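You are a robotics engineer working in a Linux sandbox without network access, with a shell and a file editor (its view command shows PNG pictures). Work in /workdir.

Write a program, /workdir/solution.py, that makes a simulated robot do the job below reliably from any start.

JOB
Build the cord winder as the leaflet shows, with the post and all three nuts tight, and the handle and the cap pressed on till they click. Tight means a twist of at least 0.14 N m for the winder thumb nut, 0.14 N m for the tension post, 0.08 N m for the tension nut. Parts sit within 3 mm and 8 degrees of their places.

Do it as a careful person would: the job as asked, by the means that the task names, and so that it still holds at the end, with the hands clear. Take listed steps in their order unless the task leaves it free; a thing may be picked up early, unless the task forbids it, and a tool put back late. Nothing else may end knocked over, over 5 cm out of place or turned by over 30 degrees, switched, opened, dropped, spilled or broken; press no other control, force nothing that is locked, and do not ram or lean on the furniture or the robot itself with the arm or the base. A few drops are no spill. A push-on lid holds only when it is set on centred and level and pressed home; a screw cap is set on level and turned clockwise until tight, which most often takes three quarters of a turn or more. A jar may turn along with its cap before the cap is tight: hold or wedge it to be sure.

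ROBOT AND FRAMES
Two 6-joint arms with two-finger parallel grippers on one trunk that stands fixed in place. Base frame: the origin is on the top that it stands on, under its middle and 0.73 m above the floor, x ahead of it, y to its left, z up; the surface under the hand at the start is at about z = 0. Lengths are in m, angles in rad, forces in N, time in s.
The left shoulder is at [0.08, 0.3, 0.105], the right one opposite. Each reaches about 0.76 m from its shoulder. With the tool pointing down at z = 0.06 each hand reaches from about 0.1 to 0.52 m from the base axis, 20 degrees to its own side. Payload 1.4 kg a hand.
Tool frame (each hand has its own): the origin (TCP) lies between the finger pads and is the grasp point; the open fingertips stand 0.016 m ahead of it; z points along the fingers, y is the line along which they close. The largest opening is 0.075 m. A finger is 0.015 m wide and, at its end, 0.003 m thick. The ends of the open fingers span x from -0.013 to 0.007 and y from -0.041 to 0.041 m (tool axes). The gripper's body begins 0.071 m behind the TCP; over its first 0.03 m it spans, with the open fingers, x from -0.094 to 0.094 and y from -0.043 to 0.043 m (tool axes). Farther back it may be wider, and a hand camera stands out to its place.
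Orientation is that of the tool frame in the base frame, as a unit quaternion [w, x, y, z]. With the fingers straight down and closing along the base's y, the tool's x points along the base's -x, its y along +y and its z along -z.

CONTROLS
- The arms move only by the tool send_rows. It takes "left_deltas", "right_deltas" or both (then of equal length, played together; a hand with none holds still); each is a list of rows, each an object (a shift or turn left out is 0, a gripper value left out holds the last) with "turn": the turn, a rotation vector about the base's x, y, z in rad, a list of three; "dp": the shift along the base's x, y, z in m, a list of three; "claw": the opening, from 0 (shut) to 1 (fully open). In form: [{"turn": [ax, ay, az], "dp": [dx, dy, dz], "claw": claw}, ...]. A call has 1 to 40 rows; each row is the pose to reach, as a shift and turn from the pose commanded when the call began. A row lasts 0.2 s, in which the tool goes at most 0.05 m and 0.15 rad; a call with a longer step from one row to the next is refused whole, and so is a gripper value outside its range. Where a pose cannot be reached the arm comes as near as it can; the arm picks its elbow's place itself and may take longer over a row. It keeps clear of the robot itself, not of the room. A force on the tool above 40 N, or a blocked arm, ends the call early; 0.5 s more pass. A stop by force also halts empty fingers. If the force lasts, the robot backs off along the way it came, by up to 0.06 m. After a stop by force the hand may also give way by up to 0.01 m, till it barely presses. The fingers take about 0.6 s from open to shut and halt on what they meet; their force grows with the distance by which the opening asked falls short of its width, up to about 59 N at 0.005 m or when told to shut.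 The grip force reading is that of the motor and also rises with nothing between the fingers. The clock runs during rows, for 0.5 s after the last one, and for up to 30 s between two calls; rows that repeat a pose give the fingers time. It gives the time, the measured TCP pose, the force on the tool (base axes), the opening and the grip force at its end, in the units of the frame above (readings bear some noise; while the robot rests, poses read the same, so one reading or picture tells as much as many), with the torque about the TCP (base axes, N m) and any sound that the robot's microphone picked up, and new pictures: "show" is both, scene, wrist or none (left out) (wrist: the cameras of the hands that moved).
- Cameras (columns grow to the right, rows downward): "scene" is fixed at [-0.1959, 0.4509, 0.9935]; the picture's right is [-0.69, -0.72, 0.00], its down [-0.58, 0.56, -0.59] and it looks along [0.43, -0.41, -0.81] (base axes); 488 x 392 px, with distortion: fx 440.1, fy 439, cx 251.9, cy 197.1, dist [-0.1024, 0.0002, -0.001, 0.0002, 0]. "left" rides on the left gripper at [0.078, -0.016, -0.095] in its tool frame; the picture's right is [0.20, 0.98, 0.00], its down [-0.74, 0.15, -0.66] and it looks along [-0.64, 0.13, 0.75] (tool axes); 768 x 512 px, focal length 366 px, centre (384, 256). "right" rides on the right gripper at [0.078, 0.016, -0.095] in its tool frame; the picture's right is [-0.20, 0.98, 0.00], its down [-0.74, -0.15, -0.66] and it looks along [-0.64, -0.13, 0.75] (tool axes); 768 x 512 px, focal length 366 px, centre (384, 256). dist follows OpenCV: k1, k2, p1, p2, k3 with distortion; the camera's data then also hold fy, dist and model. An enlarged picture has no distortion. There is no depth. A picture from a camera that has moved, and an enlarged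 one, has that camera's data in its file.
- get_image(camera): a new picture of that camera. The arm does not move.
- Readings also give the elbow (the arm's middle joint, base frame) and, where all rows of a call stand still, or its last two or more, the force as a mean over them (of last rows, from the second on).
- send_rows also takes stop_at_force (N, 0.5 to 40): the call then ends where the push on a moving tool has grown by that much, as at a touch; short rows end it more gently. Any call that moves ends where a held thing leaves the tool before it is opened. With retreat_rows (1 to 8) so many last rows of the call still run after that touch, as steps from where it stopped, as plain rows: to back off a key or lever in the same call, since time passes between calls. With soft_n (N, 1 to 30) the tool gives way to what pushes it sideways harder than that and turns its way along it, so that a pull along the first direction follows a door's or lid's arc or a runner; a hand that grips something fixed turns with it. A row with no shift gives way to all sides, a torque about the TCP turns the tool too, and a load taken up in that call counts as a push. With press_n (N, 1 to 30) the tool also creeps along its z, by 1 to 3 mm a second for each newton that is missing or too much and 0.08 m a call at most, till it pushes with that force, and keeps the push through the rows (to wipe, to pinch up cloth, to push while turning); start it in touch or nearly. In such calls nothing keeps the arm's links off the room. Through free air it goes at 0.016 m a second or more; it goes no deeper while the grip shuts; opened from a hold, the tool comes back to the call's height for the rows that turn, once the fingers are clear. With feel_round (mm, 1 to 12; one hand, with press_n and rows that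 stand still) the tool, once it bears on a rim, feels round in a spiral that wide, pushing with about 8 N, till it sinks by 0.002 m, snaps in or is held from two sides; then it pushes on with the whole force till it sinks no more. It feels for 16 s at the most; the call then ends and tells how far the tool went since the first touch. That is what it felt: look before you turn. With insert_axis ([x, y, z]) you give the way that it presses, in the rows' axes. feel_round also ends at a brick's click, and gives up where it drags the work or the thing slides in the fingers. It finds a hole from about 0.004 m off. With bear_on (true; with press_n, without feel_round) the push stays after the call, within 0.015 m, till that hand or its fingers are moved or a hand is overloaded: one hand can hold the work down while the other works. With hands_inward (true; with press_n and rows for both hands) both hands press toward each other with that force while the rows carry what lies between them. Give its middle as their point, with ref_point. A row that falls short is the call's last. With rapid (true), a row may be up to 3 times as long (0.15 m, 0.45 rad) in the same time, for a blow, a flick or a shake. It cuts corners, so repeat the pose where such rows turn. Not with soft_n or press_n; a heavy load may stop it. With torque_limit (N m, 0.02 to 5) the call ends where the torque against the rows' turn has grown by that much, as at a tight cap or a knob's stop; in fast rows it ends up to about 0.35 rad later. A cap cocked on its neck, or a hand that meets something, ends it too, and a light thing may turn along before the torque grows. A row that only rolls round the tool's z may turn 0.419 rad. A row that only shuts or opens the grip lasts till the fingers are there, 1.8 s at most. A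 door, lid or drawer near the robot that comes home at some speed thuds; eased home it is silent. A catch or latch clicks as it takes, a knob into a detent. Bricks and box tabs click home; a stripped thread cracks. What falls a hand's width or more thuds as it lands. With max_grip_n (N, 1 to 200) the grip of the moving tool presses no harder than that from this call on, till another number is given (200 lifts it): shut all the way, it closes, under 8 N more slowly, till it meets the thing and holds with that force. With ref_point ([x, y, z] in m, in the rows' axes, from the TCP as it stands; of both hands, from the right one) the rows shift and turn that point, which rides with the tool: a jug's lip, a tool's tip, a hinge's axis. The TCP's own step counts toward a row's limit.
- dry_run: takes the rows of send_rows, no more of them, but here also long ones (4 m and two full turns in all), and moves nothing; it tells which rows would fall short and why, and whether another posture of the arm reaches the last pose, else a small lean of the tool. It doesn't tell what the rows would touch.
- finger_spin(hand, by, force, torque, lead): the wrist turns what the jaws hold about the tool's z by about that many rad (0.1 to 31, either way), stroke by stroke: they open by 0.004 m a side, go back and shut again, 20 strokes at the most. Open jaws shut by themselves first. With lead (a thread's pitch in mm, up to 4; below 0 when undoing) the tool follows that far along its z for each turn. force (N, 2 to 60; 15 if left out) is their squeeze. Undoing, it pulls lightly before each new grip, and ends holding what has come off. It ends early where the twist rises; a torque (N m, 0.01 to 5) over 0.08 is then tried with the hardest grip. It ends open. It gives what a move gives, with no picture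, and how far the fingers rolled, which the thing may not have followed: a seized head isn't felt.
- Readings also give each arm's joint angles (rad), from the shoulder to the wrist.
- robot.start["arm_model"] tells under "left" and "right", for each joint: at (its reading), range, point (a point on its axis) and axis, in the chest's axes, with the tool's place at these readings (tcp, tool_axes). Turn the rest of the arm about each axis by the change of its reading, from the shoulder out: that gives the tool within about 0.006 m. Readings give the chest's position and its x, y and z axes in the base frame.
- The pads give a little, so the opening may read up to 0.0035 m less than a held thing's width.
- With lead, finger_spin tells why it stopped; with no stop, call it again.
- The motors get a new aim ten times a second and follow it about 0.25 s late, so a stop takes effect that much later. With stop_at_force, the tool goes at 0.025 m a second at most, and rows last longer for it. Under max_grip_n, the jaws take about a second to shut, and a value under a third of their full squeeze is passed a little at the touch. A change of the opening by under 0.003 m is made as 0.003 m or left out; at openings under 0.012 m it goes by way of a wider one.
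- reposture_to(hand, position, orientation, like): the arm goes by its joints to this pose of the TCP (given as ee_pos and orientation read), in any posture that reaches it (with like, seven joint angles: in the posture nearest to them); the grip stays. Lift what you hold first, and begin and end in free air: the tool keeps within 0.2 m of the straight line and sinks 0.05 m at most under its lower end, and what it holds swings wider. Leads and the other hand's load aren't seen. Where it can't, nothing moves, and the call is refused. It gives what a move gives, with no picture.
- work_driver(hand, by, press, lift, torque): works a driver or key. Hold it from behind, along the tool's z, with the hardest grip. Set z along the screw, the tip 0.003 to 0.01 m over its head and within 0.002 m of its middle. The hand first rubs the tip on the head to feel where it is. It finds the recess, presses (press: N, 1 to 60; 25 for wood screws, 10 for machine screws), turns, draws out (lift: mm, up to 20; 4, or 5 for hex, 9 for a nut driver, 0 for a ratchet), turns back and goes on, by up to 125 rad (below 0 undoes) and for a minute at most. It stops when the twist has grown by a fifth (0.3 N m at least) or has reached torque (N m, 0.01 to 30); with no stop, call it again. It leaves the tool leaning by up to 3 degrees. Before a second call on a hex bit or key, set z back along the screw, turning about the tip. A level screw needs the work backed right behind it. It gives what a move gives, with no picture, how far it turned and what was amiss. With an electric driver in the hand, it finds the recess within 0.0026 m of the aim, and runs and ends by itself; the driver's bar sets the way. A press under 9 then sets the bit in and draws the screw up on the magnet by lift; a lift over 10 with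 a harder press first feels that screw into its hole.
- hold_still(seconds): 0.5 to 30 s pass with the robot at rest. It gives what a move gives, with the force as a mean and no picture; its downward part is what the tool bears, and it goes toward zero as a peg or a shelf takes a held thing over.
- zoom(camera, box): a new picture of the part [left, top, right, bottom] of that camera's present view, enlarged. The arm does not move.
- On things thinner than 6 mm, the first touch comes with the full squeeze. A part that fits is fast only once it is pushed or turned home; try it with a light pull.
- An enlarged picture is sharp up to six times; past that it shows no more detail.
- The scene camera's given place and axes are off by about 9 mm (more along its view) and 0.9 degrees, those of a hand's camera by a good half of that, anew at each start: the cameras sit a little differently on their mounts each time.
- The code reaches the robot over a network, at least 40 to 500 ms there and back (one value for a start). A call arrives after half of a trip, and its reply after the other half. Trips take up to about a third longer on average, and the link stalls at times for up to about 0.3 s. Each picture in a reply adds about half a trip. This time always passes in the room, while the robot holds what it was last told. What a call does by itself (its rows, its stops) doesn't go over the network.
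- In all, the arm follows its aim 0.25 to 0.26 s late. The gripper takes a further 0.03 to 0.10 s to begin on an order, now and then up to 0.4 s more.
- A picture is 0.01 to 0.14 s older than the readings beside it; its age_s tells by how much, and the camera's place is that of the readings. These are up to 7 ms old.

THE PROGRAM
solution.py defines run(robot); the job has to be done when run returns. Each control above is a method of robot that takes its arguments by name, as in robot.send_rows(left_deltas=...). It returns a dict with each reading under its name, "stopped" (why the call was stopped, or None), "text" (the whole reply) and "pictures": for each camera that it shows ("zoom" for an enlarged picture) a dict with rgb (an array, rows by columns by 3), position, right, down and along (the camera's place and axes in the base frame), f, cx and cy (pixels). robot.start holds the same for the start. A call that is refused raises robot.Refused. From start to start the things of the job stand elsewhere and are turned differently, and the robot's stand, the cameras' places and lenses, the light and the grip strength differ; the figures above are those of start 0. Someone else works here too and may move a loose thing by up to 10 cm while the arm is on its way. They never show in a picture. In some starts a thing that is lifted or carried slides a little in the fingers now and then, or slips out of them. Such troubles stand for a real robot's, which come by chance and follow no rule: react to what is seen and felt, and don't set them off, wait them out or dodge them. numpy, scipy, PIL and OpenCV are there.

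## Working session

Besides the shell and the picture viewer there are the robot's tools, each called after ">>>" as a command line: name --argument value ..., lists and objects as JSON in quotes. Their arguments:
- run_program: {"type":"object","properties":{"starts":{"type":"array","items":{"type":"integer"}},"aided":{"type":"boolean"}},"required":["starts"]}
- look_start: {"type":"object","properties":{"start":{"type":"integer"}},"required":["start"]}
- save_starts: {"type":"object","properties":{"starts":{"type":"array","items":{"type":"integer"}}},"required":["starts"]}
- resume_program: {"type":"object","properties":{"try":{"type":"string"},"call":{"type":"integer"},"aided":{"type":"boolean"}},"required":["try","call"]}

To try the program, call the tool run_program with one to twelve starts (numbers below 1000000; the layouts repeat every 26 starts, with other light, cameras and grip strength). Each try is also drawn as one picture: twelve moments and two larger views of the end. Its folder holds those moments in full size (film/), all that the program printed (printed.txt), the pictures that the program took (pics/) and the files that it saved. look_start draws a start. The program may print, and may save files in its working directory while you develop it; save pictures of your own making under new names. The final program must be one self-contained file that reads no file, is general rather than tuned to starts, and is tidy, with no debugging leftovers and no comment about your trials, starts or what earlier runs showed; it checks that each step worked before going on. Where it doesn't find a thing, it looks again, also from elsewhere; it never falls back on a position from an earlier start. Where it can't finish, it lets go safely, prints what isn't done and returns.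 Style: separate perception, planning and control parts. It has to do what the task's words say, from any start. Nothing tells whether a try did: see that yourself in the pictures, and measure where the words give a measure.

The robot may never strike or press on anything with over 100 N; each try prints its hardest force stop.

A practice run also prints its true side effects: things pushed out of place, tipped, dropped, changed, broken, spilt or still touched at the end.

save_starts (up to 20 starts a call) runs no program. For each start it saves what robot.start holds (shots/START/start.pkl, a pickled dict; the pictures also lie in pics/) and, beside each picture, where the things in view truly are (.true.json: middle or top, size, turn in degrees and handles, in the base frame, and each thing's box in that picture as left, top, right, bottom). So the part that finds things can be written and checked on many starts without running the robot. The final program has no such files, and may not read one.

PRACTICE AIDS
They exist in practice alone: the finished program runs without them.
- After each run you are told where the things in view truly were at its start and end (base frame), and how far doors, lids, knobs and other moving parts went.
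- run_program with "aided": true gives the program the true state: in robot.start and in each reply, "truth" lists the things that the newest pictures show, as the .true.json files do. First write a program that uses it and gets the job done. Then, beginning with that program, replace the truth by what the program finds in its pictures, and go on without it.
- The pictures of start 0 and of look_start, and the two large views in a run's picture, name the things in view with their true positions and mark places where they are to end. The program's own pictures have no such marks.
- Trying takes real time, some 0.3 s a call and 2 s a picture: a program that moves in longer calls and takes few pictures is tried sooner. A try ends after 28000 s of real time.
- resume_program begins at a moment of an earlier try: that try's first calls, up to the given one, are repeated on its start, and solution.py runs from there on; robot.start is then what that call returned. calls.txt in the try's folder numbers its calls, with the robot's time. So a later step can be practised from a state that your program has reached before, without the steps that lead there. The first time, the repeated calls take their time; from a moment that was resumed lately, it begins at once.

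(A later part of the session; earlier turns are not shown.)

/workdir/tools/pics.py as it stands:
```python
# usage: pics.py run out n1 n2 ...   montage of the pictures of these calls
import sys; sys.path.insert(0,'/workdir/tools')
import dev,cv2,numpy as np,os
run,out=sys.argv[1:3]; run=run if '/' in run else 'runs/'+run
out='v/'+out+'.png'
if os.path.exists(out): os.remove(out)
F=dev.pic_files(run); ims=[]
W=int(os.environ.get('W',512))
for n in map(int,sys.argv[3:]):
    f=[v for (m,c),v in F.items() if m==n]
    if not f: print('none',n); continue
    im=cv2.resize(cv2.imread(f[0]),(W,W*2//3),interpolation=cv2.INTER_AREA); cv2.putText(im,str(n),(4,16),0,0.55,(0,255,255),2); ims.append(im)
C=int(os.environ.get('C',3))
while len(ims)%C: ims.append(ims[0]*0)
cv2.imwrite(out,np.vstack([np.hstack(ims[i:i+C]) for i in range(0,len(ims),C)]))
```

```bash
cd /workdir; grep -v "riddle\| search \|stroke\|twist \|board sup\|colour" runs/018_start57/log.txt | tr -s ' ' | awk '/STEP.*crank wheel/{f=1} f' | head -90 | cut -c1-200; cat exp/full.py | head -120
```

```text
 234 STEP crank wheel t 615 cpu 148
 238 inspect crank wheel left [499.8 80.6 31.1] 0/z0/0.59/1.00 0/z0/0.53/0.81 131/z-0/0.12/-0.77 131/z0/0.08/-0.77 124/z0/0.12/-0.87 lead 0.11
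 241 inspect crank wheel left [499.7 77.1 31.1] 0/z-0/0.70/1.00 0/z-0/0.51/0.50 150/z-0/0.13/-0.39 153/z-0/0.11/-0.43 76/z0/0.11/-0.57 lead 0.02
 244 inspect crank wheel left [499.7 77.1 31.1] 0/z-0/0.56/1.00 0/z-0/0.55/0.95 153/z0/0.10/-0.71 131/z0/0.10/-0.90 76/z-0/0.10/-1.01 lead 0.02
 248 inspect crank wheel left [499.7 77.1 31.1] 0/z-0/0.58/1.00 0/z-0/0.56/0.92 78/z4/0.22/-0.46 131/z-0/0.10/-0.68 131/z-0/0.06/-0.78 lead 0.16
 248 plan 4.8 ('left', 37) 
 251 refit sup 0.57 [ 0.06 -0.6 0.48] doubt 2.2
 254 touch below 20.1 None [ 0.6 -0.7 1.5]
 255 closed gap 24.4 of 25.8 [ 1. 1.3 -1.2] [ 0.1 -1. 2.3]
 259 load sup 0.51 [ 1.2 0.1 -0.6 -0.3 0.4 -0.1]
 259 hover lean 37 gap 24.4 [-0.4 0.24 -0.15 -0.01 0.13 0.1 ] true z 103 (est 103.1) tilt 1 yaw 103
 266 gate 48.0 try 0 droop 4.3 [-0.1 0.7 53.5] [-0.2 1. 37.1] [ 2. -4.8 0. ] true z 84 (est 84.0) tilt 1 yaw 103
 273 gate 39.5 try 0 droop 5.1 [-1.3 2. 42.3] [-0. 0.7 32.6] [ 2.4 -3.1 -0.4] true z 80 (est 79.4) tilt 1 yaw 103
 280 gate 9.4 try 0 droop -0.8 [-0. 0.6 11.5] [ 0.2 -0. 7.7] [0.1 2.8 4.1] true z 56 (est 54.4) tilt 1 yaw 103
 287 gate 9.4 try 1 droop 2.8 [-0.5 0.3 14.8] [-0.9 0.6 4.6] [ 2.8 -1.6 -0.7] true z 52 (est 51.4) tilt 1 yaw 100
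 293 check sup 0.49 vis 0.92 [ -0. 0.1 0.6 0.3 -0.1 -12.4]
 293 STEP crank handle t 713 cpu 164
 296 inspect crank handle left [303.9 -32.6 13.5] 90/z0/0.79/1.00 88/z1/0.70/0.25 88/z1/0.70/0.25 lead 0.41
 296 plan 6.9 ('right', 45) 
 300 refit sup 0.56 [-0.89 0.75 0.83] doubt 1.7
 304 touch below 1.5 0.63 [-5. -5. 11.3]
 307 closed gap 18.1 of 18.8 [-1. -0.2 1.2] [ 1.3 0.2 -0.1]
 311 load sup 0.51 [ 0.18 0.05 0.28 -0.21 -0.24 0.56]
 312 wheel 0.66 0.81 [ 0.02 -0.25 -0.48 0.11 -0.08 -0.01]
 312 hover lean 45 gap 18.1 [ 0. 0.3 1.2 0.1 -0.2 0.1] true z 104 (est 105.5) tilt 2 yaw 145
 317 gate 24.0 try 0 droop 1.6 [-0.4 0.2 26.5] [-0.5 -0.4 18.1] [0. 0.5 0.5] true z 90 (est 91.1) tilt 2 yaw 146
 323 wheel 0.62 0.72 [ 0.04 -0.25 -0.23 -0.1 -0.23 0.01]
 324 check sup 0.17 vis 1.00 [-2. -0.3 -2.7 -0.6 0.3 -0.1]
 327 wheel 0.29 0.21 [ 0.2 0. -0.2 -0.3 -0.8 13.5]
 328 check sup 0.03 vis 1.00 [0. 0.1 6.5 0.5 0.3 0.3]
 331 wheel 0.33 0.39 [ 0.23 -0.49 -0.15 0.42 0.83 0.43]
 332 check sup 0.15 vis 1.00 [ 0.2 -0.2 20.7 0.9 0.3 0.8]
 351 reject crank handle [ 356.3 -124.8 32.2] tilt 0 sup 0.74 vis 0.72 [0.88 0.15 0. ] rest
 351 reject thumb nut [ 364.2 -108.8 9.9] tilt 33 sup 0.43 vis 1.00 [0.8 0. 0.05] rest
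 354 reject thumb nut [ 363.1 -125.6 25.6] tilt 90 sup 0.40 vis 0.79 [0.19 0.46 0.03] rest
 414 PRINT Trying again, as the crank handle cannot be found
 420 wheel 0.46 0.38 [ -0.6 -0.2 0.7 0.3 0. -12.1]
 421 check sup 0.15 vis 1.00 [ 0.5 1.6 19.4 -1.8 0.6 0.9]
 424 wheel 0.53 0.53 [ 0. -0.1 0.2 0. -0.5 12. ]
 425 check sup 0.03 vis 1.00 [ 0. 0.3 11.8 0.6 -0.5 -0.4]
 428 wheel 0.53 0.54 [ 0.01 -0.21 0.24 0.14 -0.43 0.07]
 429 check sup 0.03 vis 1.00 [ 0.1 0.2 11.4 0.5 -0.6 -0.5]
 458 found crank handle [ 356.3 -124.1 32.2] tilt 0 sup 0.73 vis 0.72 [0.88 0.16 0. ] rest
 461 inspect crank handle right [ 356.3 -124.1 32.2] 0/z14/0.79/1.00 90/z14/0.40/0.24 90/z14/0.36/0.04 90/z14/0.36/0.04 lead 0.49
 461 plan 2.8 ('right', 8) 
 464 refit sup 0.88 [-0.2 1.9 -2.5] doubt 1.3
 466 touch below 16.3 None [ 1.4 -0.4 1.1]
 467 closed gap 18.1 of 18.8 [0.55 0.58 0.12] [ 1.2 -0.4 2.2]
 471 load sup 0.63 [ 0.5 -0. -1.1 -0.2 -1.1 -0.7]
 472 wheel 0.48 0.74 [-0.01 -0.24 0.22 0.38 0.38 0.14]
 472 hover lean 7 gap 18.1 [ 0.69 -0.27 0.63 0.05 -0.16 -0.04] true z 105 (est 105.8) tilt 1 yaw 104
 477 gate 24.0 try 0 droop 0.7 [-0.1 0. 25.5] [-0.5 -0.3 18.1] [0.9 0.4 1.6] true z 90 (est 90.6) tilt 2 yaw 103
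 480 press 8 [1.8 0.2 0.1] 44.3 
 481 press 15 [0.1 0.1 1.6] 22.2 
 482 press 22 [ 1.1 -0.3 16.3] 14.2 
 483 press 28 [-0.7 -0.7 22.4] 13.5 
 484 press 34 [ 0.4 -0.5 26.7] 10.9 
 485 press 40 [-1.3 -1.4 29.6] 7.1 
 486 press 45 [ 0. 0.7 36.3] 6.0 
 491 wheel 0.65 0.87 [ -0.5 -0.5 0.2 0.1 0.7 -12.5]
 492 check sup 0.12 vis 0.63 [-0.5 1.3 18.9 -1.2 -0.2 1.7]
 495 wheel 0.43 0.2 [-0.1 -0.1 0.1 0.2 0.4 13.2]
 496 check sup 0.03 vis 1.00 [0. 0. 4.7 0.3 0.5 0.6]
 499 wheel 0.51 0.89 [-0.65 -0.33 0.52 -0.17 0.15 -0.48]
 500 check sup 0.14 vis 1.00 [ 0.4 0.2 22.6 -0.4 0.2 0.3]
 516 reject thumb nut [ 345.2 -127.2 33.7] tilt 90 sup 0.42 vis 0.81 [0.02 0.26 0.02] rest
 519 reject thumb nut [ 350.5 -112.5 11.6] tilt 90 sup 0.43 vis 0.95 [0.13 0.04 0.03] rest
 565 reject thumb nut [ 347.7 -125.6 25.6] tilt 90 sup 0.40 vis 1.00 [0.06 0.74 0.04] rest
 565 found crank handle [ 348.2 -128.1 32.6] tilt 2 sup 0.64 vis 0.71 [0.94 0.38 0. ] lean
 568 inspect crank handle right [ 348.2 -128.1 32.6] 2/z14/0.63/1.00 90/z16/0.55/0.71 179/z14/0.72/0.47 90/z14/0.40/0.32 90/z14/0.40/0.12 lead 0.15
 568 plan inf None 
 568 shove crank handle left [82.1 22. 0. ] 52.0
 572 refit sup 0.59 [-1.2 0.2 -0.1] doubt 2.2
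 576 touch below 2.0 0.85 [0.6 0.3 1.1]
 583 gone crank handle [ 428.3 -106.3 33.5]
 584 found crank handle [ 454.8 -116.2 11.1] tilt 87 sup 0.56 vis 1.00 [0.9 1. 0. ] rest
 587 inspect crank handle right [ 454.8 -116.2 11.1] 90/z0/0.59/1.00 90/z0/0.61/0.49 90/z0/0.59/0.45 lead 0.15
 587 plan 10.0 ('right', 74) layover
 590 refit sup 0.55 [-1.4 0.4 1.3] doubt 1.5
 593 touch below 2.0 2.1 [-0.4 0.6 5.3]
 595 closed gap 18.1 of 18.8 [ 0.6 -0.4 1.6] [-1.5 -0.5 -0.6]
 599 load sup 0.45 [ 0.35 -0.13 -0.39 0.67 -0.82 -0.12]
 608 inspect crank handle right [299.3 -40.7 9.4] 90/z-0/0.63/1.00 90/z-0/0.63/1.00 90/z-0/0.62/0.44 13/z0/0.32/-0.02 lead 0.20
 608 plan 6.9 ('right', 45) 
 611 refit sup 0.57 [-0.16 -0.2 0.73] doubt 1.6
 615 touch below 1.5 1.1 [-6.1 -3.7 11.8]
 617 closed gap 17.8 of 18.8 [ 0.17 -0.54 0.76] [-0.2 0.1 -0.6]
 621 load sup 0.54 [-0.33 0.04 -0.02 -0.49 -0.27 0.88]
 622 wheel 0.68 0.79 [ 0.2 -0.4 -0.1 0.9 0.2 -11.1]
 622 hover lean 45 gap 17.8 [ 9.3 -3.9 1.1 0.1 -0.2 0. ] true z 104 (est 104.6) tilt 2 yaw -64
# development wrapper: logs to log.txt, prints little
import os,time,traceback,builtins,pickle
KN={'crank wheel':CRANK,'idler gear':IDLER,'reel pinion':PINION,'drive flange':DRIVE_FLANGE,'reel core':CORE,'top flange':TOP_FLANGE,'tension disc':DISC,'tension spring':SPRING,'cord guide':GUIDE,'winder thumb nut':THUMB_NUT,'idler cap':CAP,'crank handle':HANDLE,'tension post':POST,'tension nut':TENSION_NUT}
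MESHES={n:m for n,m in globals().items() if isinstance(m,Mesh)}
def freeze(things): return [(t.kind.name if t.kind else next(n for n,m in MESHES.items() if m is t.mesh),np.float32(t.pose)) for t in things]
class DEV:
    U6=np.array([1e3]*3+[1/DEG]*3); robot=None; f=None; job=None; pics=0
    def say(*a):
        if DEV.f: builtins.print('%4d'%(DEV.robot._n-1),*[np.round(x,2 if np.abs(x).max()<1 else 1) if isinstance(x,(float,np.floating,np.ndarray)) else x for x in a],file=DEV.f,flush=True)
    def view(rig,v): v.n=DEV.robot._n-1; DEV.robot.note('view',side=v.side,q=v.q,lag=v.lag,gap=v.gap,mount=v.arm.mount,errors=v.arm.errors.copy(),things=freeze(rig.room.things),plate=rig.calibration.plate)
    def note(tag,v,part=None,fit=None,**kw): DEV.robot.note(tag,view=v.n,errors=v.arm.errors.copy(),kind=part and part.kind.name,pose=part and part.pose,fit=fit and (fit.pose,fit.support,fit.visible),**kw)
    def true(arm,kind,near):
        c=[th for th in arm.reply.get('truth',[]) if KN.get(th['name']) is kind]
        return min(c,key=lambda th:np.linalg.norm(th['centre']-near)) if c else None
    def tz(hold):
        m=apply(hold.pose,hold.kind.mesh.centre); th=DEV.true(hold.arm,hold.kind,m)
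        return '' if th is None else 'true z %.0f (est %.1f) tilt %d yaw %d'%(th['centre'][2]*1e3,m[2]*1e3,th['tilt'],th['yaw'])
    def gate(hold,gate,k,e0,e1,droop): DEV.say('  gate %.1f try %d droop %.1f'%(gate*1e3,k,droop*1e3),e0*1e3,e1*1e3,hold.arm.force,DEV.tz(hold))
    def hover(hold,seat,planned): DEV.say('  hover lean %.0f gap %.1f'%(hold.grasp.lean/DEG,hold.arm.gap*1e3),difference(seat,planned)*DEV.U6,DEV.tz(hold))
    def keyed(hold,flats): DEV.say('  keyed flats %.0f flange %.0f'%(flats/DEG%60,azimuth(hold.pose[:3,0])/DEG%60),DEV.tz(hold),'pinion',[t['yaw']%60 for t in hold.arm.reply.get('truth',[]) if 'pinion' in t['name']])
    def stroke(s,hand,end): DEV.say('  stroke tw %.2f lag %.1f dz %.1f gap %.1f'%(s.arm.twist,(s.angle_of(hand,end)-end)/DEG,(s.arm.hand[2,3]-hand[2,3])*1e3,s.arm.gap*1e3),s.arm.force,DEV.tz(s.hold),s.arm.heard)
    def twisted(s,hand,a): DEV.say('   twist %.2f at %.1f lag %.1f'%(s.arm.twist,a/DEG,(s.angle_of(hand,a)-a)/DEG),s.arm.force,DEV.tz(s.hold),s.arm.heard)
    def found(scan,part,g,new):
        f=DEV.fits[part.kind]; ok=scan.bears_out(part,f.support); DEV.say('  found' if ok and new else '  reject',part.kind.name,part.middle*1e3,'tilt %.0f sup %.2f vis %.2f'%(tilt_of(part.pose)/DEG,f.support,f.visible),DEV.share,g.__name__[:4]); DEV.note('found',scan.view,part,f)
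    def inspected(v,part,fits,poll):
        DEV.say(' inspect',part.kind.name,v.side,part.middle*1e3,' '.join('%.0f/z%.0f/%.2f/%.2f'%(tilt_of(v.camera@f.pose)/DEG,part.kind.bottom(v.camera@f.pose)*1e3,f.support,f.evidence/fits[0].evidence) for f in fits[:5]),'lead %.2f'%poll.result()[1] if poll.votes else 'none'); DEV.note('inspect',v,part,fits[0] if fits else None)
    def checked(v,step,fit,miss,shown): DEV.say(' check sup %.2f vis %.2f'%(fit.support,fit.visible),miss*DEV.U6); DEV.note('check',v,Thing(step.kind.mesh,shown,step.kind),fit,step=step.name)
    def surveyed(job): DEV.say('surveyed; missing',[k.name for k in job.survey.missing()],len(job.survey.loose()),'cpu %.0f'%time.process_time())
    def step(job,step): DEV.say('STEP',step.name,'t %.0f cpu %.0f'%(max(a.reply['clock'] for a in job.rig.arms.values()),time.process_time()))
def print(*a):
    DEV.say('PRINT',*a)
    if not str(a[0]).startswith('Trying'): builtins.print(*a)
real_run=run
def run(robot):
    np.set_printoptions(suppress=True,linewidth=200); DEV.robot=dev.Recorder(robot); DEV.f=open('log.txt','w')
    try: real_run(DEV.robot)
    except Exception: DEV.say('CRASH',traceback.format_exc()); traceback.print_exc(limit=-2)
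    import resource; builtins.print('cpu %.0f mem %d'%(time.process_time(),resource.getrusage(0).ru_maxrss//1024))
```

```bash
cd /workdir; cat src/c_models.py; W=500 C=3 python tools/pics.py 018_start57 a 238 241 244 248 312 323
```

```text
# ======================================================================================
# Models of the hand, the fixtures and the parts (lengths in mm, measured from pictures)
# ======================================================================================

TOOTH = [(-3.5, 2.4), (0.0, 1.9), (2.4, 0.68)]
FULL_OPENING = 75 * MM
FINGER_TIP = np.array([[6.5, 0, 16], [-5.7, 0, 16]]) * MM
FINGER_SKEW = rot(np.array([0.38, -0.35, 0.29]) * DEG)


def mirrored(solids, side):
    return [(loops * [1, -1, 1])[:, ::-1] for loops in solids] if side == "left" else solids


def finger_solids(gap):
    """The right hand's fingers in its tool frame, each from its sections as (z, outer y)."""
    solids = []
    for sign, sections in ((1, [(-61.4, 24.7), (-53.5, 24.8), (-11.1, 7.5), (16, 3.0)]),
                           (-1, [(-61.4, 23.4), (-47.4, 23.1), (-10.4, 7.8), (16, 3.1)])):
        loops = []
        for z, outer in sections:
            inner, back = np.interp(z, [-61.4, 16], [4.2, 0]), np.interp(z, [-61.4, 16], [-78.2, -6.3])
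            loops.append([(6.3, inner, z), (6.3, outer, z), (back, outer, z), (back, inner, z)])
        loops = np.array(loops) + [0, gap / MM / 2, 0]
        caps = np.repeat(loops[[0, -1]].mean(1, keepdims=True), 4, 1)
        loops = np.concatenate([caps[:1], loops, caps[1:]])
        solids.append((loops if sign > 0 else (loops * [1, -1, 1])[:, ::-1]) @ FINGER_SKEW.T)
    return solids


@functools.lru_cache(32)
def hand_meshes(gap, side):
    """The fingers and the palm."""
    half = gap / MM / 2
    palm = [box(-87, 8, -half - 26, -half + 37, -75, -59), box(-87, -3, -48, 48, -100, -64)]
    return Mesh(*mirrored(finger_solids(gap), side)), Mesh(*mirrored(palm, side))


@functools.lru_cache(32)
def hand_spheres(gap):
    """Spheres (x, y, z, radius) that fill the hand, with a margin that grows away from the fingertips."""
    spheres = []
    for z in (14.5, 11.5, 7.5, 2, -5, -13, -22, -32, -43, -54):
        inner, back = np.interp(z, [-61.4, 16], [4.2, 0]), np.interp(z, [-61.4, 16], [-77.5, -5.6])
        radius = (np.interp(z, [-50, -11, 16], [24.5, 7.8, 3.0]) - inner) / 2
        first, last = back + 1.2 * radius, 6.5 - radius
        spheres += [(x, sign * (gap / MM / 2 + inner + radius), z, radius + 0.04 * (14.5 - z)) for sign in (1, -1)
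                    for x in np.linspace(first, last, int((last - first) / max(1.4 * radius, 4)) + 2)]
    spheres += [(x, sign * (gap / MM / 2 + y), -42 + 0.42 * (x + 56), 7)
                for x, y, sign in lattice(np.linspace(-56, -88, 5), [7, 18], [1, -1])]
    width = max(gap / MM / 2 + 37, 48) - 10
    spheres += [(x, y, -70, 14) for x, y in lattice(np.linspace(-80, 0, 6), np.linspace(-width, width, 7))]
    spheres += [(x, y, -95, 26) for x, y in lattice([-72, -44, -14], [-30, 0, 30])]
    spheres += [(x, y, -102, 22) for x, y in lattice([30, 60, 88], [-14, 14])]
    spheres += [(-44, 0, z, 38) for z in (-125, -166)]
    return np.array(spheres) * MM


# Spheres that fill the upper arm, the forearm and the wrist at zero angles, by the number of their link.
ARM_SPHERES = {1: np.array([(20, 0, z, 50) for z in (130, 200, 264)]) * MM,
               2: np.array([(x, 0, 324, 45) for x in (60, 120, 190, 265)]) * MM,
               3: np.array([(x, 0, 250, 38) for x in (305, 335)]) * MM}
UPPER_ARM = Mesh(*[cylinder(55, z, z + 30, 12, (20, 0)) for z in range(0, 300, 30)])
FOLDED_ARM = Mesh(cylinder(60, 0, 400), box(-160, 245, -70, 70, 140, 520))
SHOULDER = Mesh(box(-45, 44, -104, 104, 0, 8), cylinder(48, 0, 140))
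POLE = Mesh(cylinder(56, 0, 25), cylinder(30, 0, 1000))

PLATE_TOP, WASHER_TOP = 14, 16
CRANK_X, IDLER_X, REEL_X, POST_X, SLOT_X = -101, -40.5, 0, 62.4, 106.5
PLATE_OUTLINE = rounded_box(-158.4, 127, -47.9, 47.9, 10)


def spindle(x, washer, shoulder, tip):
    return [cylinder(washer, PLATE_TOP - 1, WASHER_TOP, 24, (x, 0)),
            lathe([(0, 15), (5, 15), (5, shoulder), (3, shoulder + 0.5), (3, tip), (0, tip)], 16, (x, 0))]


PLATE = Mesh(prism(PLATE_OUTLINE, 0, PLATE_TOP),
             cylinder(3.3, 13, 14.02, 16, (POST_X, 0)),
             box(SLOT_X - 2.95, SLOT_X + 2.95, -6.45, 6.45, 13, 14.02),
             *[cylinder(4.8, 13, 18.4, 16, (x, y)) for x in (-147, 115.6) for y in (-36.1, 36.1)],
             *spindle(CRANK_X, 15, 55, 64), *spindle(IDLER_X, 10, 35, 42.4), *spindle(REEL_X, 9, 87, 96.4))
LETTERING = box(28, 100, -42, -28, 13, 14.02)

BOARD_TOP, BOARD_HOLE = 12, (67.5, 12.8, 22)
BOARD = Mesh(box(-92.3, 92.3, -112.7, 112.7, 0, BOARD_TOP),
             tube(3.4, 11, 11, BOARD_HOLE[2], 24) + [*BOARD_HOLE[:2], 0],
             lathe([(0, 11), (16, 11), (16, 19.4), (7.5, 19.4), (7.5, 22.3), (0, 22.3)], 24, (-52.4, 75)),
             cylinder(2.5, 11, 21, 16, (65, -45)), box(67, 81, 65, 85, 11, 24.7))

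# The leaflet's frame lies in its face; the wall stands behind it.
LEAFLET_FACE = pose(np.array([0, -96.5, 1.5]) * MM, rot(60 * DEG * EX))
LEAFLET = Mesh(box(-211, 211, 0, 301, -3, 0))
BEHIND_LEAFLET = Mesh(box(-215, 215, -90, 100, 0, 12), box(-215, 215, 30, 100, 0, 230), box(-2000, 2000, 150, 500, 0, 1500))
# What the hands keep clear of till the table has been searched: parts anywhere, and cones beside the leaflet.
LOW_THINGS, TALL_THINGS = Mesh(box(-400, 900, -900, 900, 0, 70)), Mesh(box(215, 700, -45, 150, 0, 170))
CONE = Mesh(lathe([(0, 0), (47, 0), (44, 70), (37, 145), (17, 145), (15, 165), (0, 165)], 24))


class Kind:
    """A kind of part. Its frame stands on its underside, as it is built in.

    tone: its lightness, redness and warmth against those of the table.
    waists: where the fingers may take it, each a radius and the lowest and highest z in mm, the best first.
    sides: for a part that is not round, the azimuths along which the fingers may close, one list for each waist.
    period: the turn after which it looks the same; zero for a round part.
    reversible: it fits either way up. blind: its ends differ mainly by the bore in the lower one.
    stands: it stands firmly on the table. tips: a light push turns it between the fingers.
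    clarity: the least support that its edges have in a picture."""

    def __init__(self, name, tone, mesh, waists, squeeze=30, sides=None, period=0.0, reversible=False, blind=False, stands=True,
                 tips=False, clarity=0.4):
        self.name, self.mesh, self.squeeze, self.period, self.reversible = name, mesh, squeeze, period, reversible
        self.waists, self.sides, self.blind, self.stands, self.tips = np.array(waists) * MM, sides, blind, stands, tips
        self.tone, self.clarity, self.height = np.float32(tone), clarity, mesh.vertices[:, 2].max()
        self.flip = turned(np.eye(4), np.pi * EX, [0, 0, self.height / 2])
        self.skin = np.c_[self.spread_points(60), np.zeros(60)]
        self.rests = []
        for normal in [-EZ, *mesh.resting_normals()]:
            if all(self.apart(normal, -rest[2, :3]) > 12 * DEG for rest in self.rests):
                self.rests.append(self.grounded(pose(rotation=rot(swing_between(normal, -EZ))), 0.0))

    def apart(self, a, b):
        """How much two directions in the part's frame differ, given its symmetry."""
        if self.sides:
            return angle_between(a, b)
        a, b = (abs(v[2]) if self.reversible else v[2] for v in (a, b))
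        return abs(np.arcsin(np.clip(a, -1, 1)) - np.arcsin(np.clip(b, -1, 1)))

    def spread_points(self, count):
        points = np.vstack([self.mesh.vertices, self.mesh.middles])
        distances, chosen = np.linalg.norm(points - self.mesh.centre, axis=1), []
        for _ in range(count):
            chosen.append(points[distances.argmax()])
            distances = np.minimum(distances, np.linalg.norm(points - chosen[-1], axis=1))
        return np.array(chosen)

    def bottom(self, T):
        return (self.mesh.vertices @ T[2, :3]).min() + T[2, 3]

    def grounded(self, T, level):
        return shifted(T, (level - self.bottom(T)) * EZ)


def gear(teeth):
    return prism(gear_outline(teeth, 1.25 * teeth - 0.18), 0, 9.4)


def knurled_nut(radius, hub, height):
    return Mesh(lathe([(3.9, 0), (hub, 0), (hub, 4.1), (radius, 4.1), (radius, height), (3.4, height)]))


YELLOW, BLUE, WHITE, WOOD = (-0.35, 0.09, 1.03), (-0.7, -0.5, -1.0), (0.12, -0.06, -0.13), (-0.3, 0.15, 0.2)
ORANGE, BLACK, RED, STEEL = (-0.3, 0.51, 0.75), (-1.03, -0.12, -0.29), (-0.58, 1.02, 0.35), (0.05, -0.08, -0.22)
BRASS, GREEN = (-0.45, 0.17, 0.85), (-0.54, -0.53, 0.03)
PIN_X, ARM_TOP = 50, 37.5
PINION = Kind("reel pinion", YELLOW, Mesh(gear(12), cylinder(11.15, 9, 13), lathe([(0, 10), (8.8, 10), (8.8, 18.8), (0, 18.8)], 6),
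                                  tube(5.3, 7.55, 10, 69.4, 24)), [(7.55, 50, 70), (7.55, 24, 50)], period=60 * DEG)
IDLER = Kind("idler gear", BLUE, Mesh(gear(20), tube(5.3, 10.03, 9, 19.4)), [(10, 11, 20), (27.2, 1.5, 9.4)], period=18 * DEG)
CRANK = Kind("crank wheel", WHITE, Mesh(gear(28), tube(5.3, 12.9, 9, ARM_TOP), prism(stadium(7, PIN_X, 9), 29.4, ARM_TOP - 0.01),
                                 lathe([(0, 37), (3.95, 37), (3.95, 59.5), (3, 61.8), (0, 61.8)], 16, (PIN_X, 0))),
             [(12.9, 20, 38)], squeeze=45, sides=[[90, 270]], period=360 * DEG)
HANDLE = Kind("crank handle", WOOD, Mesh(lathe([(5, 0), (7.9, 0), (9.4, 3), (9.4, 33.3), (7.3, 35.7), (0, 35.7), (0, 25), (4.2, 25)])),
              [(9.4, 16, 33)], squeeze=45, blind=True)
CAP = Kind("idler cap", ORANGE, Mesh(lathe([(3.6, 0), (8.95, 0), (8.95, 9.9), (7.55, 11.1), (0, 11.1), (0, 8), (3.2, 8)])),
           [(9, 2, 10)], squeeze=45, blind=True)
THUMB_NUT = Kind("thumb nut", BLACK, knurled_nut(11.6, 7.45, 14), [(11.8, 3, 14)])
DRIVE_FLANGE = Kind("drive flange", BLACK, Mesh(np.array([ring(r, z, 36) for r, z in [
    (hexagon(17.6), 0), (28.05, 0), (28.05, 5.1), (14.15, 5.1), (14.15, 11.4), (hexagon(17.2), 11.4)]])),
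    [(14.1, 6, 11.5), (28, 1.2, 5)], period=60 * DEG)
CORE = Kind("reel core", WOOD, Mesh(tube(14.5, 17, 0, 43.4)), [(17, 26, 44)], squeeze=8, reversible=True, clarity=0.58)
TOP_FLANGE = Kind("top flange", RED, Mesh(lathe([(7.95, 0), (14, 0), (14, 6.8), (28.2, 6.8), (28.2, 11.7), (7.95, 11.7)], 40)), [(28, 3, 12)])
POST = Kind("tension post", STEEL, Mesh(lathe([(0, 0), (2.75, 0), (2.75, 8.1), (8.95, 8.1), (8.95, 36.7), (7.6, 36.7), (7.6, 43.8),
                                        (2.55, 43.8), (2.55, 70), (0, 70)], 24)), [(9, 22, 37), (9, 8, 22), (2.55, 46, 68)], squeeze=45, stands=False, clarity=0.36)
DISC = Kind("tension disc", STEEL, Mesh(lathe([(3.35, 3.7), (8.9, 3.7), (13.95, 0), (14, 0), (14, 0.9), (9, 4.7), (3.35, 4.7)]), crease=25 * DEG),
            [(14, -4, 4.5)], squeeze=22, tips=True, clarity=0.45)
SPRING = Kind("tension spring", STEEL, Coil(4.32, [0.45, *np.linspace(1.35, 12.65, 6), 13.55]), [(4.7, 4, 14)], squeeze=8, reversible=True, tips=True, clarity=0.34)
TENSION_NUT = Kind("tension nut", BRASS, knurled_nut(9.65, 6, 13), [(9.8, 3, 13)])
GUIDE_BLADE = lofted([(stadium(12 + inset, 48.2, 9 - inset), z) for inset, z in [
    (0.8, -4), (0.4, -3.89), (0.11, -3.6), (0, -3.2), (0, 3.2), (0.11, 3.6), (0.4, 3.89), (0.8, 4)]])
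GUIDE_TENON = lofted([(rounded_box(-x, x, -y, y), z) for x, y, z in [(1.6, 5, 0), (2.6, 6, 1.2), (2.6, 6, 12.5)]])
GUIDE = Kind("cord guide", GREEN, Mesh(on_end(GUIDE_BLADE), on_end(cylinder(4.95, -4.15, 4.15, 16, (48.9, 0))), GUIDE_TENON),
             [(4, 26, 42), (9.05, 30, 48)], sides=[[0, 180], [90, 270]], period=180 * DEG, stands=False, clarity=0.44)
KIT = [PINION, IDLER, CRANK, HANDLE, CAP, THUMB_NUT, THUMB_NUT, DRIVE_FLANGE, CORE, TOP_FLANGE, POST, DISC, DISC, SPRING,
       TENSION_NUT, GUIDE]

# Where the board's holders keep parts, in the board's frame.
HOLDERS = [(DISC, pose(np.array([-53, -41, 17.2]) * MM)), (DISC, pose(np.array([12, -41, 21]) * MM) @ DISC.flip),
           (GUIDE, pose(np.array([74, 75, 12.5]) * MM)), (POST, pose(np.array([*BOARD_HOLE[:2], BOARD_HOLE[2] - 8.1]) * MM))]
```

View /workdir/v/a.png

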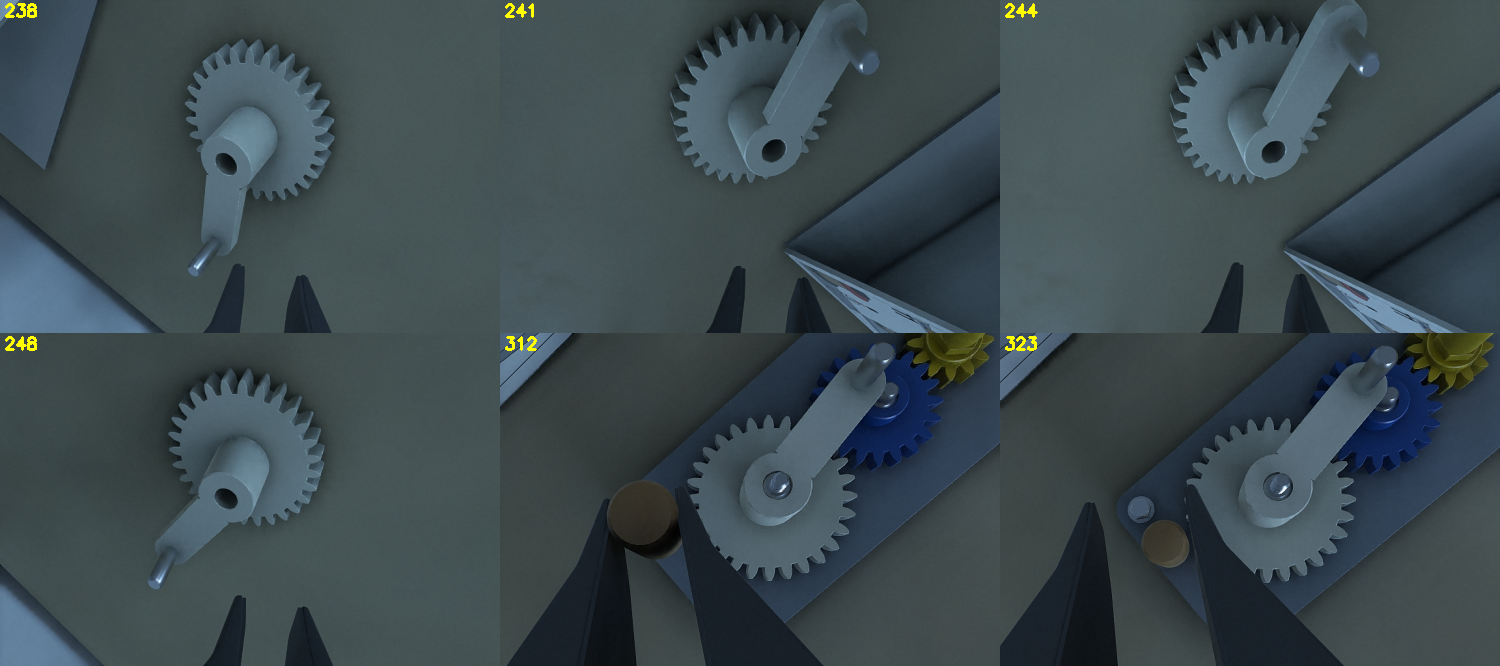

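```bash
cd /workdir; cat src/f_finding.py
```

```text
# ======================================================================================
# Perception: finding the fixtures and the parts
# ======================================================================================

SEARCH_GRID = Grid(5 * MM)


class Thing:
    """A shape at a place in the world; a part has a kind, too."""

    def __init__(self, mesh, T, kind=None):
        self.mesh, self.pose, self.kind = mesh, T, kind

    @property
    def middle(self):
        return apply(self.pose, self.mesh.centre)


def hiding(view, things, point, radius):
    """The hand and the things that may hide something within a radius of a point, with their poses in the camera's axes."""
    eye, back = view.camera[:3, 3], inv(view.camera)
    sight = np.linspace(point, eye, 24)
    real = [thing for thing in things if thing.mesh not in (LOW_THINGS, TALL_THINGS)]
    near = [thing for thing in real if thing.mesh.distance(apply(inv(thing.pose), sight)).min() < radius + 8 * MM]
    return view.hand_parts + [(thing.mesh, back @ thing.pose) for thing in near]


def tone_slopes(view, weights, z):
    """Seen from above, which way a mix of the tones rises at each cell, with a length of at most one."""
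    clear = ~view.hand_mask(view.picture, 8)
    tone = view.from_above(cv2.blur(view.picture.tones() @ np.float32(weights), (3, 3)), SEARCH_GRID, z)
    known = cv2.erode(view.from_above(clear.astype(np.float32), SEARCH_GRID, z), np.ones((5, 5))) > 0.99
    slopes = np.array(np.gradient(cv2.GaussianBlur(tone, (0, 0), 1.2)))
    return slopes / np.sqrt((slopes ** 2).sum(0) + 0.02 ** 2) * known, known


def outline_search(views, sides, weights, z, yaws, count):
    """The likeliest level poses of a thing whose sides, each two ends and a weight, have more of a tone to their left."""
    slopes, known = (sum(part) for part in zip(*(tone_slopes(view, weights, z) for view in views)))
    slopes = (slopes / np.maximum(known, 1)).astype(np.float32)
    points = np.vstack([np.linspace(a, b, int(np.linalg.norm(np.subtract(b, a)) / 2)) * MM for a, b, _ in sides])
    lefts = np.vstack([np.tile(weight * unit([a[1] - b[1], b[0] - a[0]]), (int(np.linalg.norm(np.subtract(b, a)) / 2), 1))
                       for a, b, weight in sides])
    half = int(np.linalg.norm(points, axis=1).max() / SEARCH_GRID.pitch) + 2
    found = []
    for yaw in yaws:
        R = rot(yaw * EZ)[:2, :2]
        kernels = np.zeros((2 * half + 1, 2 * half + 1, 2), np.float32)
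        np.add.at(kernels, tuple(np.round(points @ R.T / SEARCH_GRID.pitch).astype(int).T + half), lefts @ R.T)
        score = sum(cv2.filter2D(slopes[i], -1, kernels[..., i], borderType=cv2.BORDER_CONSTANT) for i in range(2))
        cell = np.unravel_index(score.argmax(), score.shape)
        found.append((score[cell] / len(points), upright(SEARCH_GRID.x[cell], SEARCH_GRID.y[cell], 0, yaw)))
    return sorted(found, key=lambda item: -item[0])[:count]


def box_sides(half_x, half_y):
    corners = [(half_x, half_y), (-half_x, half_y), (-half_x, -half_y), (half_x, -half_y)]
    return [(corners[i - 1], corners[i], 1) for i in range(4)]


def fit_in_view(view, mesh, place, spread, reaches, picture=None, others=(), count=400):
    """Fit a mesh that is thought to be at a place in the world; spread is in the camera's axes."""
    T = inv(view.camera) @ place
    return fit_edges(picture or view.picture, mesh, T, T, spread, [*view.hand_parts, *others], reaches, count)


def find_plate(view):
    """The plate's fit in a view whose pose may be off by some degrees, or None."""
    spread = in_axes(view.camera[:3, :3].T, spread_of(20 * MM, 4 * DEG))
    middle = pose([-PLATE.centre[0], 0, 0])
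    places = outline_search([view], box_sides(142.7, 47.9), [0, 0, -1], PLATE_TOP * MM, np.arange(0, 180, 4) * DEG, 2)
    fits = [fit_in_view(view, PLATE, place @ upright(0, 0, 0, turn) @ middle, spread, (16, 12, 8, 5, 3, 2, 2), count=600)
            for score, place in places for turn in (0, np.pi) if score > 0.2]
    return max((fit for fit in fits if fit.support > 0.55 and fit.visible > 0.5),
               key=lambda fit: fit.support * fit.visible, default=None)


def sight_mark(calibration, view, mark, things=()):
    """Improve the calibration with the edges of the plate or the board in a view. Tells whether they were found."""
    place, back = calibration.place(mark), inv(view.camera)
    doubt = None if place is None else calibration.doubt(view, place[:3, 3], mark)
    if mark is PLATE and (doubt is None or np.trace(doubt[:3, :3]) > (9 * MM) ** 2):
        fit = find_plate(view)
        if fit is not None and place is not None:
            miss = difference(fit.pose, back @ place)
            fit = fit if miss @ np.linalg.solve(doubt + spread_of(4 * MM, DEG), miss) < 40 else None
    else:
        pixels = 3 * np.sqrt(np.trace(doubt[:2, :2])) * view.picture.f / np.linalg.norm(place[:3, 3] - view.camera[:3, 3])
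        reaches = np.geomspace(np.clip(pixels, 6, 24), 2, 6)
        others = [(thing.mesh, back @ thing.pose) for thing in things if np.linalg.norm(thing.middle - place[:3, 3]) < 0.22]
        fit = fit_in_view(view, mark, place, 9 * doubt, reaches, others=others, count=800)
    DEV.say('  board sup %.2f vis %.2f' % (fit.support, fit.visible), mark is PLATE, difference(view.camera @ fit.pose, place) * DEV.U6) if fit and place is not None else 0  #DEV
    if fit is None or fit.support < 0.5 or fit.visible < 0.15:
        return False
    calibration.add(view, fit, mark)
    return True


def find_board(views):
    """The board's pose, or None."""
    best, most = None, 0.0
    for score, place in outline_search(views, box_sides(92.3, 112.7), [0, 1, 1], BOARD_TOP * MM, np.arange(0, 180, 4) * DEG, 3):
        for view in sorted(views, key=lambda view: np.linalg.norm(view.pixels(place[:3, 3]) - view.picture.centre))[:3]:
            spread = in_axes(view.camera[:3, :3].T, spread_of([10 * MM, 10 * MM, 3 * MM], [0.5 * DEG, 0.5 * DEG, 4 * DEG]))
            fits = [fit_in_view(view, BOARD, place @ upright(0, 0, 0, turn), spread, (12, 8, 5, 3, 2, 2), count=600)
                    for turn in (0, np.pi)]
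            fit = max(fits, key=lambda fit: fit.support)
            if score > 0.15 and fit.support > 0.4 and fit.visible > 0.6 and fit.support * fit.visible > most:
                best, most = view.camera @ fit.pose, fit.support * fit.visible
    return None if best is None else upright(*best[:2, 3], 0, azimuth(best[:3, 0]))


def find_leaflet(views):
    """The pose of the leaflet's stand, from its white face against the table, or None."""
    rim = np.array([(x, 0, 0, 1) for x in np.linspace(-195, 195, 14)]
                   + [(side * 211, y, -side, 0) for side in (1, -1) for y in np.linspace(20, 160, 5)])
    images = [(view, view.picture.tones() @ np.float32([1, 0, -2]), view.hand_mask(view.picture, 8)) for view in views]

    def scores(places, offset):
        poses = hinged(twist(EZ), places[:, 2])
        poses[:, :2, 3] = places[:, :2]
        pairs = np.vstack([np.c_[rim[:, :2] + sign * offset * rim[:, 2:], np.zeros(len(rim))] for sign in (1, -1)]) * MM
        points = apply_each(poses @ LEAFLET_FACE, pairs).astype(np.float32)
        total, count = 0.0, 1e-3
        for view, whiteness, hand in images:
            pixels = view.pixels(points)
            u, v = np.clip(pixels, 0, view.picture.bounds[1]).astype(int).transpose(2, 0, 1)
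            seen = np.logical_and(*np.split(view.picture.contains(pixels) & ~hand[v, u], 2, axis=1))
            total = total + seen * np.tanh(np.subtract(*np.split(whiteness[v, u], 2, axis=1)) / 0.4)
            count = count + seen
        return (total / np.maximum(count, 1)).mean(1)

    found = []
    for yaw in np.arange(-155, -24, 5) * DEG:
        places = lattice(np.arange(0.3, 0.8, 0.02), np.arange(-0.5, 0.5, 0.02), [yaw])
        merit = scores(places, 20)
        found.append((merit.max(), places[merit.argmax()]))
    refined = []
    for _, place in sorted(found, key=lambda item: -item[0])[:4]:
        for offset in (12, 6, 4):
            steps = np.linspace(-1.5, 1.5, 7) * offset
            places = place + lattice(steps * MM, steps * MM, steps * 0.25 * DEG)
            merit = scores(places, offset)
            place = places[merit.argmax()]
        refined.append((merit.max(), place))
    merit, (x, y, yaw) = max(refined, key=lambda item: item[0])
    return upright(x, y, 0, yaw) if merit > 0.4 else None


def fit_closely(picture, mesh, T, prior, spread, others):
    """Fit a part whose pose T is right within about two millimetres; all is in the camera's axes."""
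    for pitch, reaches in zip(mesh.pitches[1:], [(6, 4, 3), (5, 3.5, 2.5, 2.5)]):
        window = picture.around(mesh, apply(T, mesh.centre), 10 * pitch, pitch)
        fit = fit_edges(window, mesh, T, prior, spread, others, reaches, 300)
        T = fit.pose
    return fit


def turns_to_try(kind, T):
    """The turns about the vertical that give a part in the pose T a new look."""
    if abs(T[2, 2]) > 0.98:
        steps = {0: 1, 18: 4, 60: 8, 180: 16, 360: 56}[round(kind.period / DEG)]
        return np.arange(steps) * kind.period / steps
    steps = 2 * int(np.clip(kind.height / MM / 1.8, 18 if kind.mesh.wire else 8, 40))
    return full_circle(steps)[:steps // 2 if kind.reversible else steps]


def level_under(things, point):
    """The height of the plate or the board at a point, or else of the table."""
    for mesh, top in ((PLATE, PLATE_TOP), (BOARD, BOARD_TOP)):
        for thing in things:
            if thing.mesh is mesh and mesh.distance(apply(inv(thing.pose), [[*point[:2], 5 * MM]]))[0] < 0:
                return top * MM
    return 0.0


def ground_of(part, things):
    """The height of what a part lies on; under a disc on its peg that is the board."""
    bottom = part.kind.bottom(part.pose)
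    return max(min(level_under(things, part.middle), bottom), bottom - 10 * MM)


def holders_near(things, kind, point, radius):
    """The poses in which the board's holders near a point keep a part of a kind."""
    poses = [thing.pose @ T for thing in things if thing.mesh is BOARD for held, T in HOLDERS if held is kind]
    return [T for T in poses if np.linalg.norm((T[:3, 3] - point)[:2]) < radius]


def along_sight(view, T, point, rise):
    """T moved along the line of sight through a point till it lies higher by rise."""
    sight = point - view.camera[:3, 3]
    return shifted(T, sight * rise / min(sight[2], -0.02))


def resting_guesses(view, kind, point, things):
    """For each way to rest, the poses that a part could have with its middle on the line of sight through a point."""
    for rest in kind.rests:
        T = shifted(rest, point - apply(rest, kind.mesh.centre))
        raised = along_sight(view, T, point, BOARD_TOP * MM - kind.bottom(T))
        T = along_sight(view, T, point, level_under(things, apply(raised, kind.mesh.centre)) - kind.bottom(T))
        yield hinged(twist(EZ, apply(T, kind.mesh.centre)), turns_to_try(kind, T)) @ T
    for T in holders_near(things, kind, point, 20 * MM):
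        yield [T]


def leaning_guesses(view, kind, point, things):
    """The same for a part that is propped up by something else."""
    for tilt in np.array([16, 32, 48, 70, 110, 132, 148, 164][:4 if kind.reversible else 8]) * DEG:
        T = pose(rotation=rot(tilt * EX))
        T = shifted(T, point - apply(T, kind.mesh.centre))
        T = along_sight(view, T, point, level_under(things, point) - kind.bottom(T))
        yield hinged(twist(EZ, apply(T, kind.mesh.centre)), full_circle(int(8 + 16 * np.sin(tilt)))) @ T


def at_rest(view, kind, T, things):
    """The resting pose that is next to T as the view sees it, or None."""
    down, middle = -T[2, :3], apply(T, kind.mesh.centre)
    holders = [H for H in holders_near(things, kind, middle, 7 * MM) if H[:3, 2] @ T[:3, 2] > 0.9]
    rest = holders[0] if holders else min(kind.rests, key=lambda rest: kind.apart(down, -rest[2, :3]))
    if kind.apart(down, -rest[2, :3]) > 10 * DEG:
        return None
    face = -rest[2, :3]
    if not kind.sides:
        face = np.r_[unit(down[:2]) * np.linalg.norm(face[:2]), abs(face[2]) * np.sign(down[2]) if kind.reversible else face[2]]
    T = turned(T, swing_between(T[:3, :3] @ face, -EZ), middle)
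    raised = along_sight(view, T, middle, BOARD_TOP * MM - kind.bottom(T))
    levels = [kind.bottom(rest)] if holders else [level_under(things, p) for p in (apply(raised, kind.mesh.centre), middle)]
    level = min(levels, key=lambda level: abs(level - kind.bottom(T)))
    return along_sight(view, T, middle, level - kind.bottom(T))


def sunk(kind, T, things):
    """How deep a part would be in the table, the plate or the board."""
    skin = apply(T, kind.skin[:, :3])
    fixtures = [thing for thing in things if thing.mesh in (PLATE, BOARD)]
    return -min([kind.bottom(T)] + [thing.mesh.distance(apply(inv(thing.pose), skin)).min() for thing in fixtures])


def bore_contrast(picture, kind, T):
    """How uneven the end that faces the camera looks, and how squarely it faces it."""
    facing = -T[:3, 2] @ unit(T[:3, 3])
    spots = np.vstack([ring(radius, (facing > 0) * kind.height / MM, 16) for radius in (1, 2.2, 3.4, 5, 6)]) * MM
    lightness = np.log(sample(cv2.GaussianBlur(picture.rgb, (0, 0), 2), picture.project(apply(T, spots))).sum(-1) + 15.0)
    plane = np.c_[spots[:, :2], np.ones(len(spots))]
    return np.std(lightness - plane @ np.linalg.lstsq(plane, lightness, rcond=None)[0]), facing


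def fit_part(view, picture, kind, T, things):
    """Fit a part near a pose in the world, resting on level ground unless the picture says otherwise."""
    back, R = inv(view.camera), view.camera[:3, :3].T
    others = hiding(view, things, apply(T, kind.mesh.centre), kind.mesh.size)
    fit = fit_closely(picture, kind.mesh, back @ T, back @ T, spread_of(8 * MM, 12 * DEG), others)
    fit.evidence -= 0.15 * abs(fit.evidence)
    found = view.camera @ fit.pose
    rest, depth = at_rest(view, kind, found, things), sunk(kind, found, things)
    sunken = depth > 2 * MM
    if rest is None and not sunken:
        return fit
    leeway = 12 * DEG if rest is None else 0.6 * DEG
    rest = along_sight(view, found, apply(found, kind.mesh.centre), depth) if rest is None else rest
    spread = in_axes(R, spread_of([5 * MM, 5 * MM, 0.5 * MM], [leeway, leeway, 10 * DEG]))
    level = fit_closely(picture, kind.mesh, back @ rest, back @ rest, spread, others)
    level.evidence -= abs(level.evidence) * np.clip((abs(kind.bottom(view.camera @ level.pose) - kind.bottom(rest)) - 2 * MM) / (6 * MM), 0, 1)
    return level if sunken or level.evidence > fit.evidence else fit


def search_part(view, picture, kind, point, radius, things, guesses=resting_guesses):
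    """The fits of a part within a radius of a point, the best first."""
    back, mesh = inv(view.camera), kind.mesh
    window = picture.around(mesh, apply(back, point), radius, mesh.pitches[0])
    others = hiding(view, things, point, mesh.size)
    pixels = int(radius * window.f / apply(back, point)[2])
    found = []
    for group in guesses(view, kind, point, things):
        slid = sorted((slide_search(window, mesh, back @ T, pixels, others) for T in group), key=lambda item: -item[0])
        rivals = [item for item in slid if item[1][:3, 2] @ slid[0][1][:3, 2] < 0]
        found += slid[:1 + (len(slid) > 8)] + rivals[:1]
    found.sort(key=lambda item: -item[0])
    fits = [fit_part(view, picture, kind, view.camera @ T, things) for score, T in found[:6] if score >= 0.6 * found[0][0]]
    for fit in fits if kind.blind else ():
        contrast, facing = bore_contrast(picture, kind, fit.pose)
        if abs(facing) > 0.2 and (contrast > 0.06) != (facing < 0):
            fit.evidence -= 0.6 * abs(fit.evidence)
    return sorted(fits, key=lambda fit: -fit.evidence)


def refit_part(view, picture, part, radius, things, doubt):
    """Fit a part that should be within a radius of where it was, turned much as it was, and as high within a doubt."""
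    back, mesh, R = inv(view.camera), part.mesh, view.camera[:3, :3].T
    window = picture.around(mesh, apply(back, part.middle), radius, mesh.pitches[0])
    pixels, others = int(radius * window.f / apply(back, part.middle)[2]), hiding(view, things, part.middle, mesh.size)
    fits = []
    for rise in (0, -2 * doubt, 2 * doubt):
        T = along_sight(view, part.pose, part.middle, rise)
        slid = slide_search(window, mesh, back @ T, pixels, others)[1]
        T = turned(slid, swing_between(slid[:3, 2], R @ T[:3, 2]), apply(slid, mesh.centre))
        fits.append(fit_closely(picture, mesh, T, T, in_axes(R, spread_of(6 * MM, [1.5 * DEG, 1.5 * DEG, 8 * DEG])), others))
    fit = max(fits, key=lambda fit: fit.support)
    seen = Thing(mesh, view.camera @ fit.pose, part.kind)
    DEV.say('  refit sup %.2f' % fit.support, (seen.middle - part.middle) * 1e3, 'doubt %.1f' % (doubt * 1e3))  #DEV
    fit.pose = back @ with_depth_mended(view, seen, (part.middle - seen.middle)[2], doubt)
    return fit


def with_depth_mended(view, part, rise, doubt):
    """A part's pose, moved along the line of sight by the share of a rise, known within a doubt, that the view leaves open."""
    drop = (view.camera[:3, 3] - part.middle)[2]
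    error = drop * 0.2 * MM / max(part.kind.waists[:, 0].max(), 0.5 * part.mesh.size)
    return along_sight(view, part.pose, part.middle, rise * error ** 2 / (error ** 2 + doubt ** 2))


def fit_seated(view, picture, kind, seat, things, rises=(0,), turns=None):
    """Fit a part that should be on the axis of its seat, about one of the rises over it, and turned in any way."""
    back = inv(view.camera)
    others = hiding(view, things, apply(seat, kind.mesh.centre), kind.mesh.size)
    spread = in_axes(back[:3, :3], spread_of([1.0 * MM, 1.0 * MM, 4 * MM], [1.5 * DEG, 1.5 * DEG, 6 * DEG]))
    if turns is None:
        turns = np.array([0, -6, 6, -12, 12]) * DEG if kind.sides else turns_to_try(kind, seat)
    guesses = [back @ shifted(T, rise * EZ) for T in spun(seat, turns) for rise in rises]
    window = picture.around(kind.mesh, apply(back @ seat, kind.mesh.centre), 8 * MM + max(rises), kind.mesh.pitches[0])
    slid = sorted(((*slide_search(window, kind.mesh, T, 4, others), T) for T in guesses), key=lambda item: -item[0])
    fits = [fit_closely(picture, kind.mesh, T, pose(prior[:3, 3], T[:3, :3]), spread, others) for _, T, prior in slid[:3]]
    return max(fits, key=lambda fit: fit.support * min(fit.visible / 0.4, 1))


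def fit_load(view, picture, kind, hand):
    """Fit a part between the fingers, given the pose that the hand should have in the part's frame."""
    to_camera = inv(view.arm.mount)

    def fit_near(prior, shift, turn):
        hinge = carry(prior[:3, 3] - apply(to_camera, Grasp.PAD))
        spread = hinge @ in_axes(to_camera[:3, :3], spread_of([shift, 0.3 * MM, shift], [0.5 * DEG, turn, 0.5 * DEG])) @ hinge.T
        spread += in_axes(prior[:3, :3], spread_of(0, [0, 0, 6 * DEG * (kind is not GUIDE)]))
        return fit_closely(picture, kind.mesh, prior, prior, spread, view.hand_parts)

    fit = fit_near(to_camera @ inv(hand), 1.2 * MM, 2 * DEG)
    window = picture.around(kind.mesh, apply(fit.pose, kind.mesh.centre), 14 * MM, kind.mesh.pitches[0])
    slips = [to_camera @ shifted(turned(inv(hand), turn * DEG * EY, Grasp.PAD), [x * MM, 0, z * MM])
             for turn, x, z in lattice([-24, -16, -8, 0, 8, 16, 24], [-4, 0, 4], [0, 4])]
    pixels = max(4, int(1.8 * MM / kind.mesh.pitches[0]))
    _, T = max((slide_search(window, kind.mesh, T, pixels, view.hand_parts, 100) for T in slips), key=lambda item: item[0])
    slipped = fit_near(to_camera @ inv(Grasp.centred(inv(view.arm.mount @ T))), 3 * MM, 5 * DEG)
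    return slipped if slipped.support > fit.support + 0.08 else fit
```

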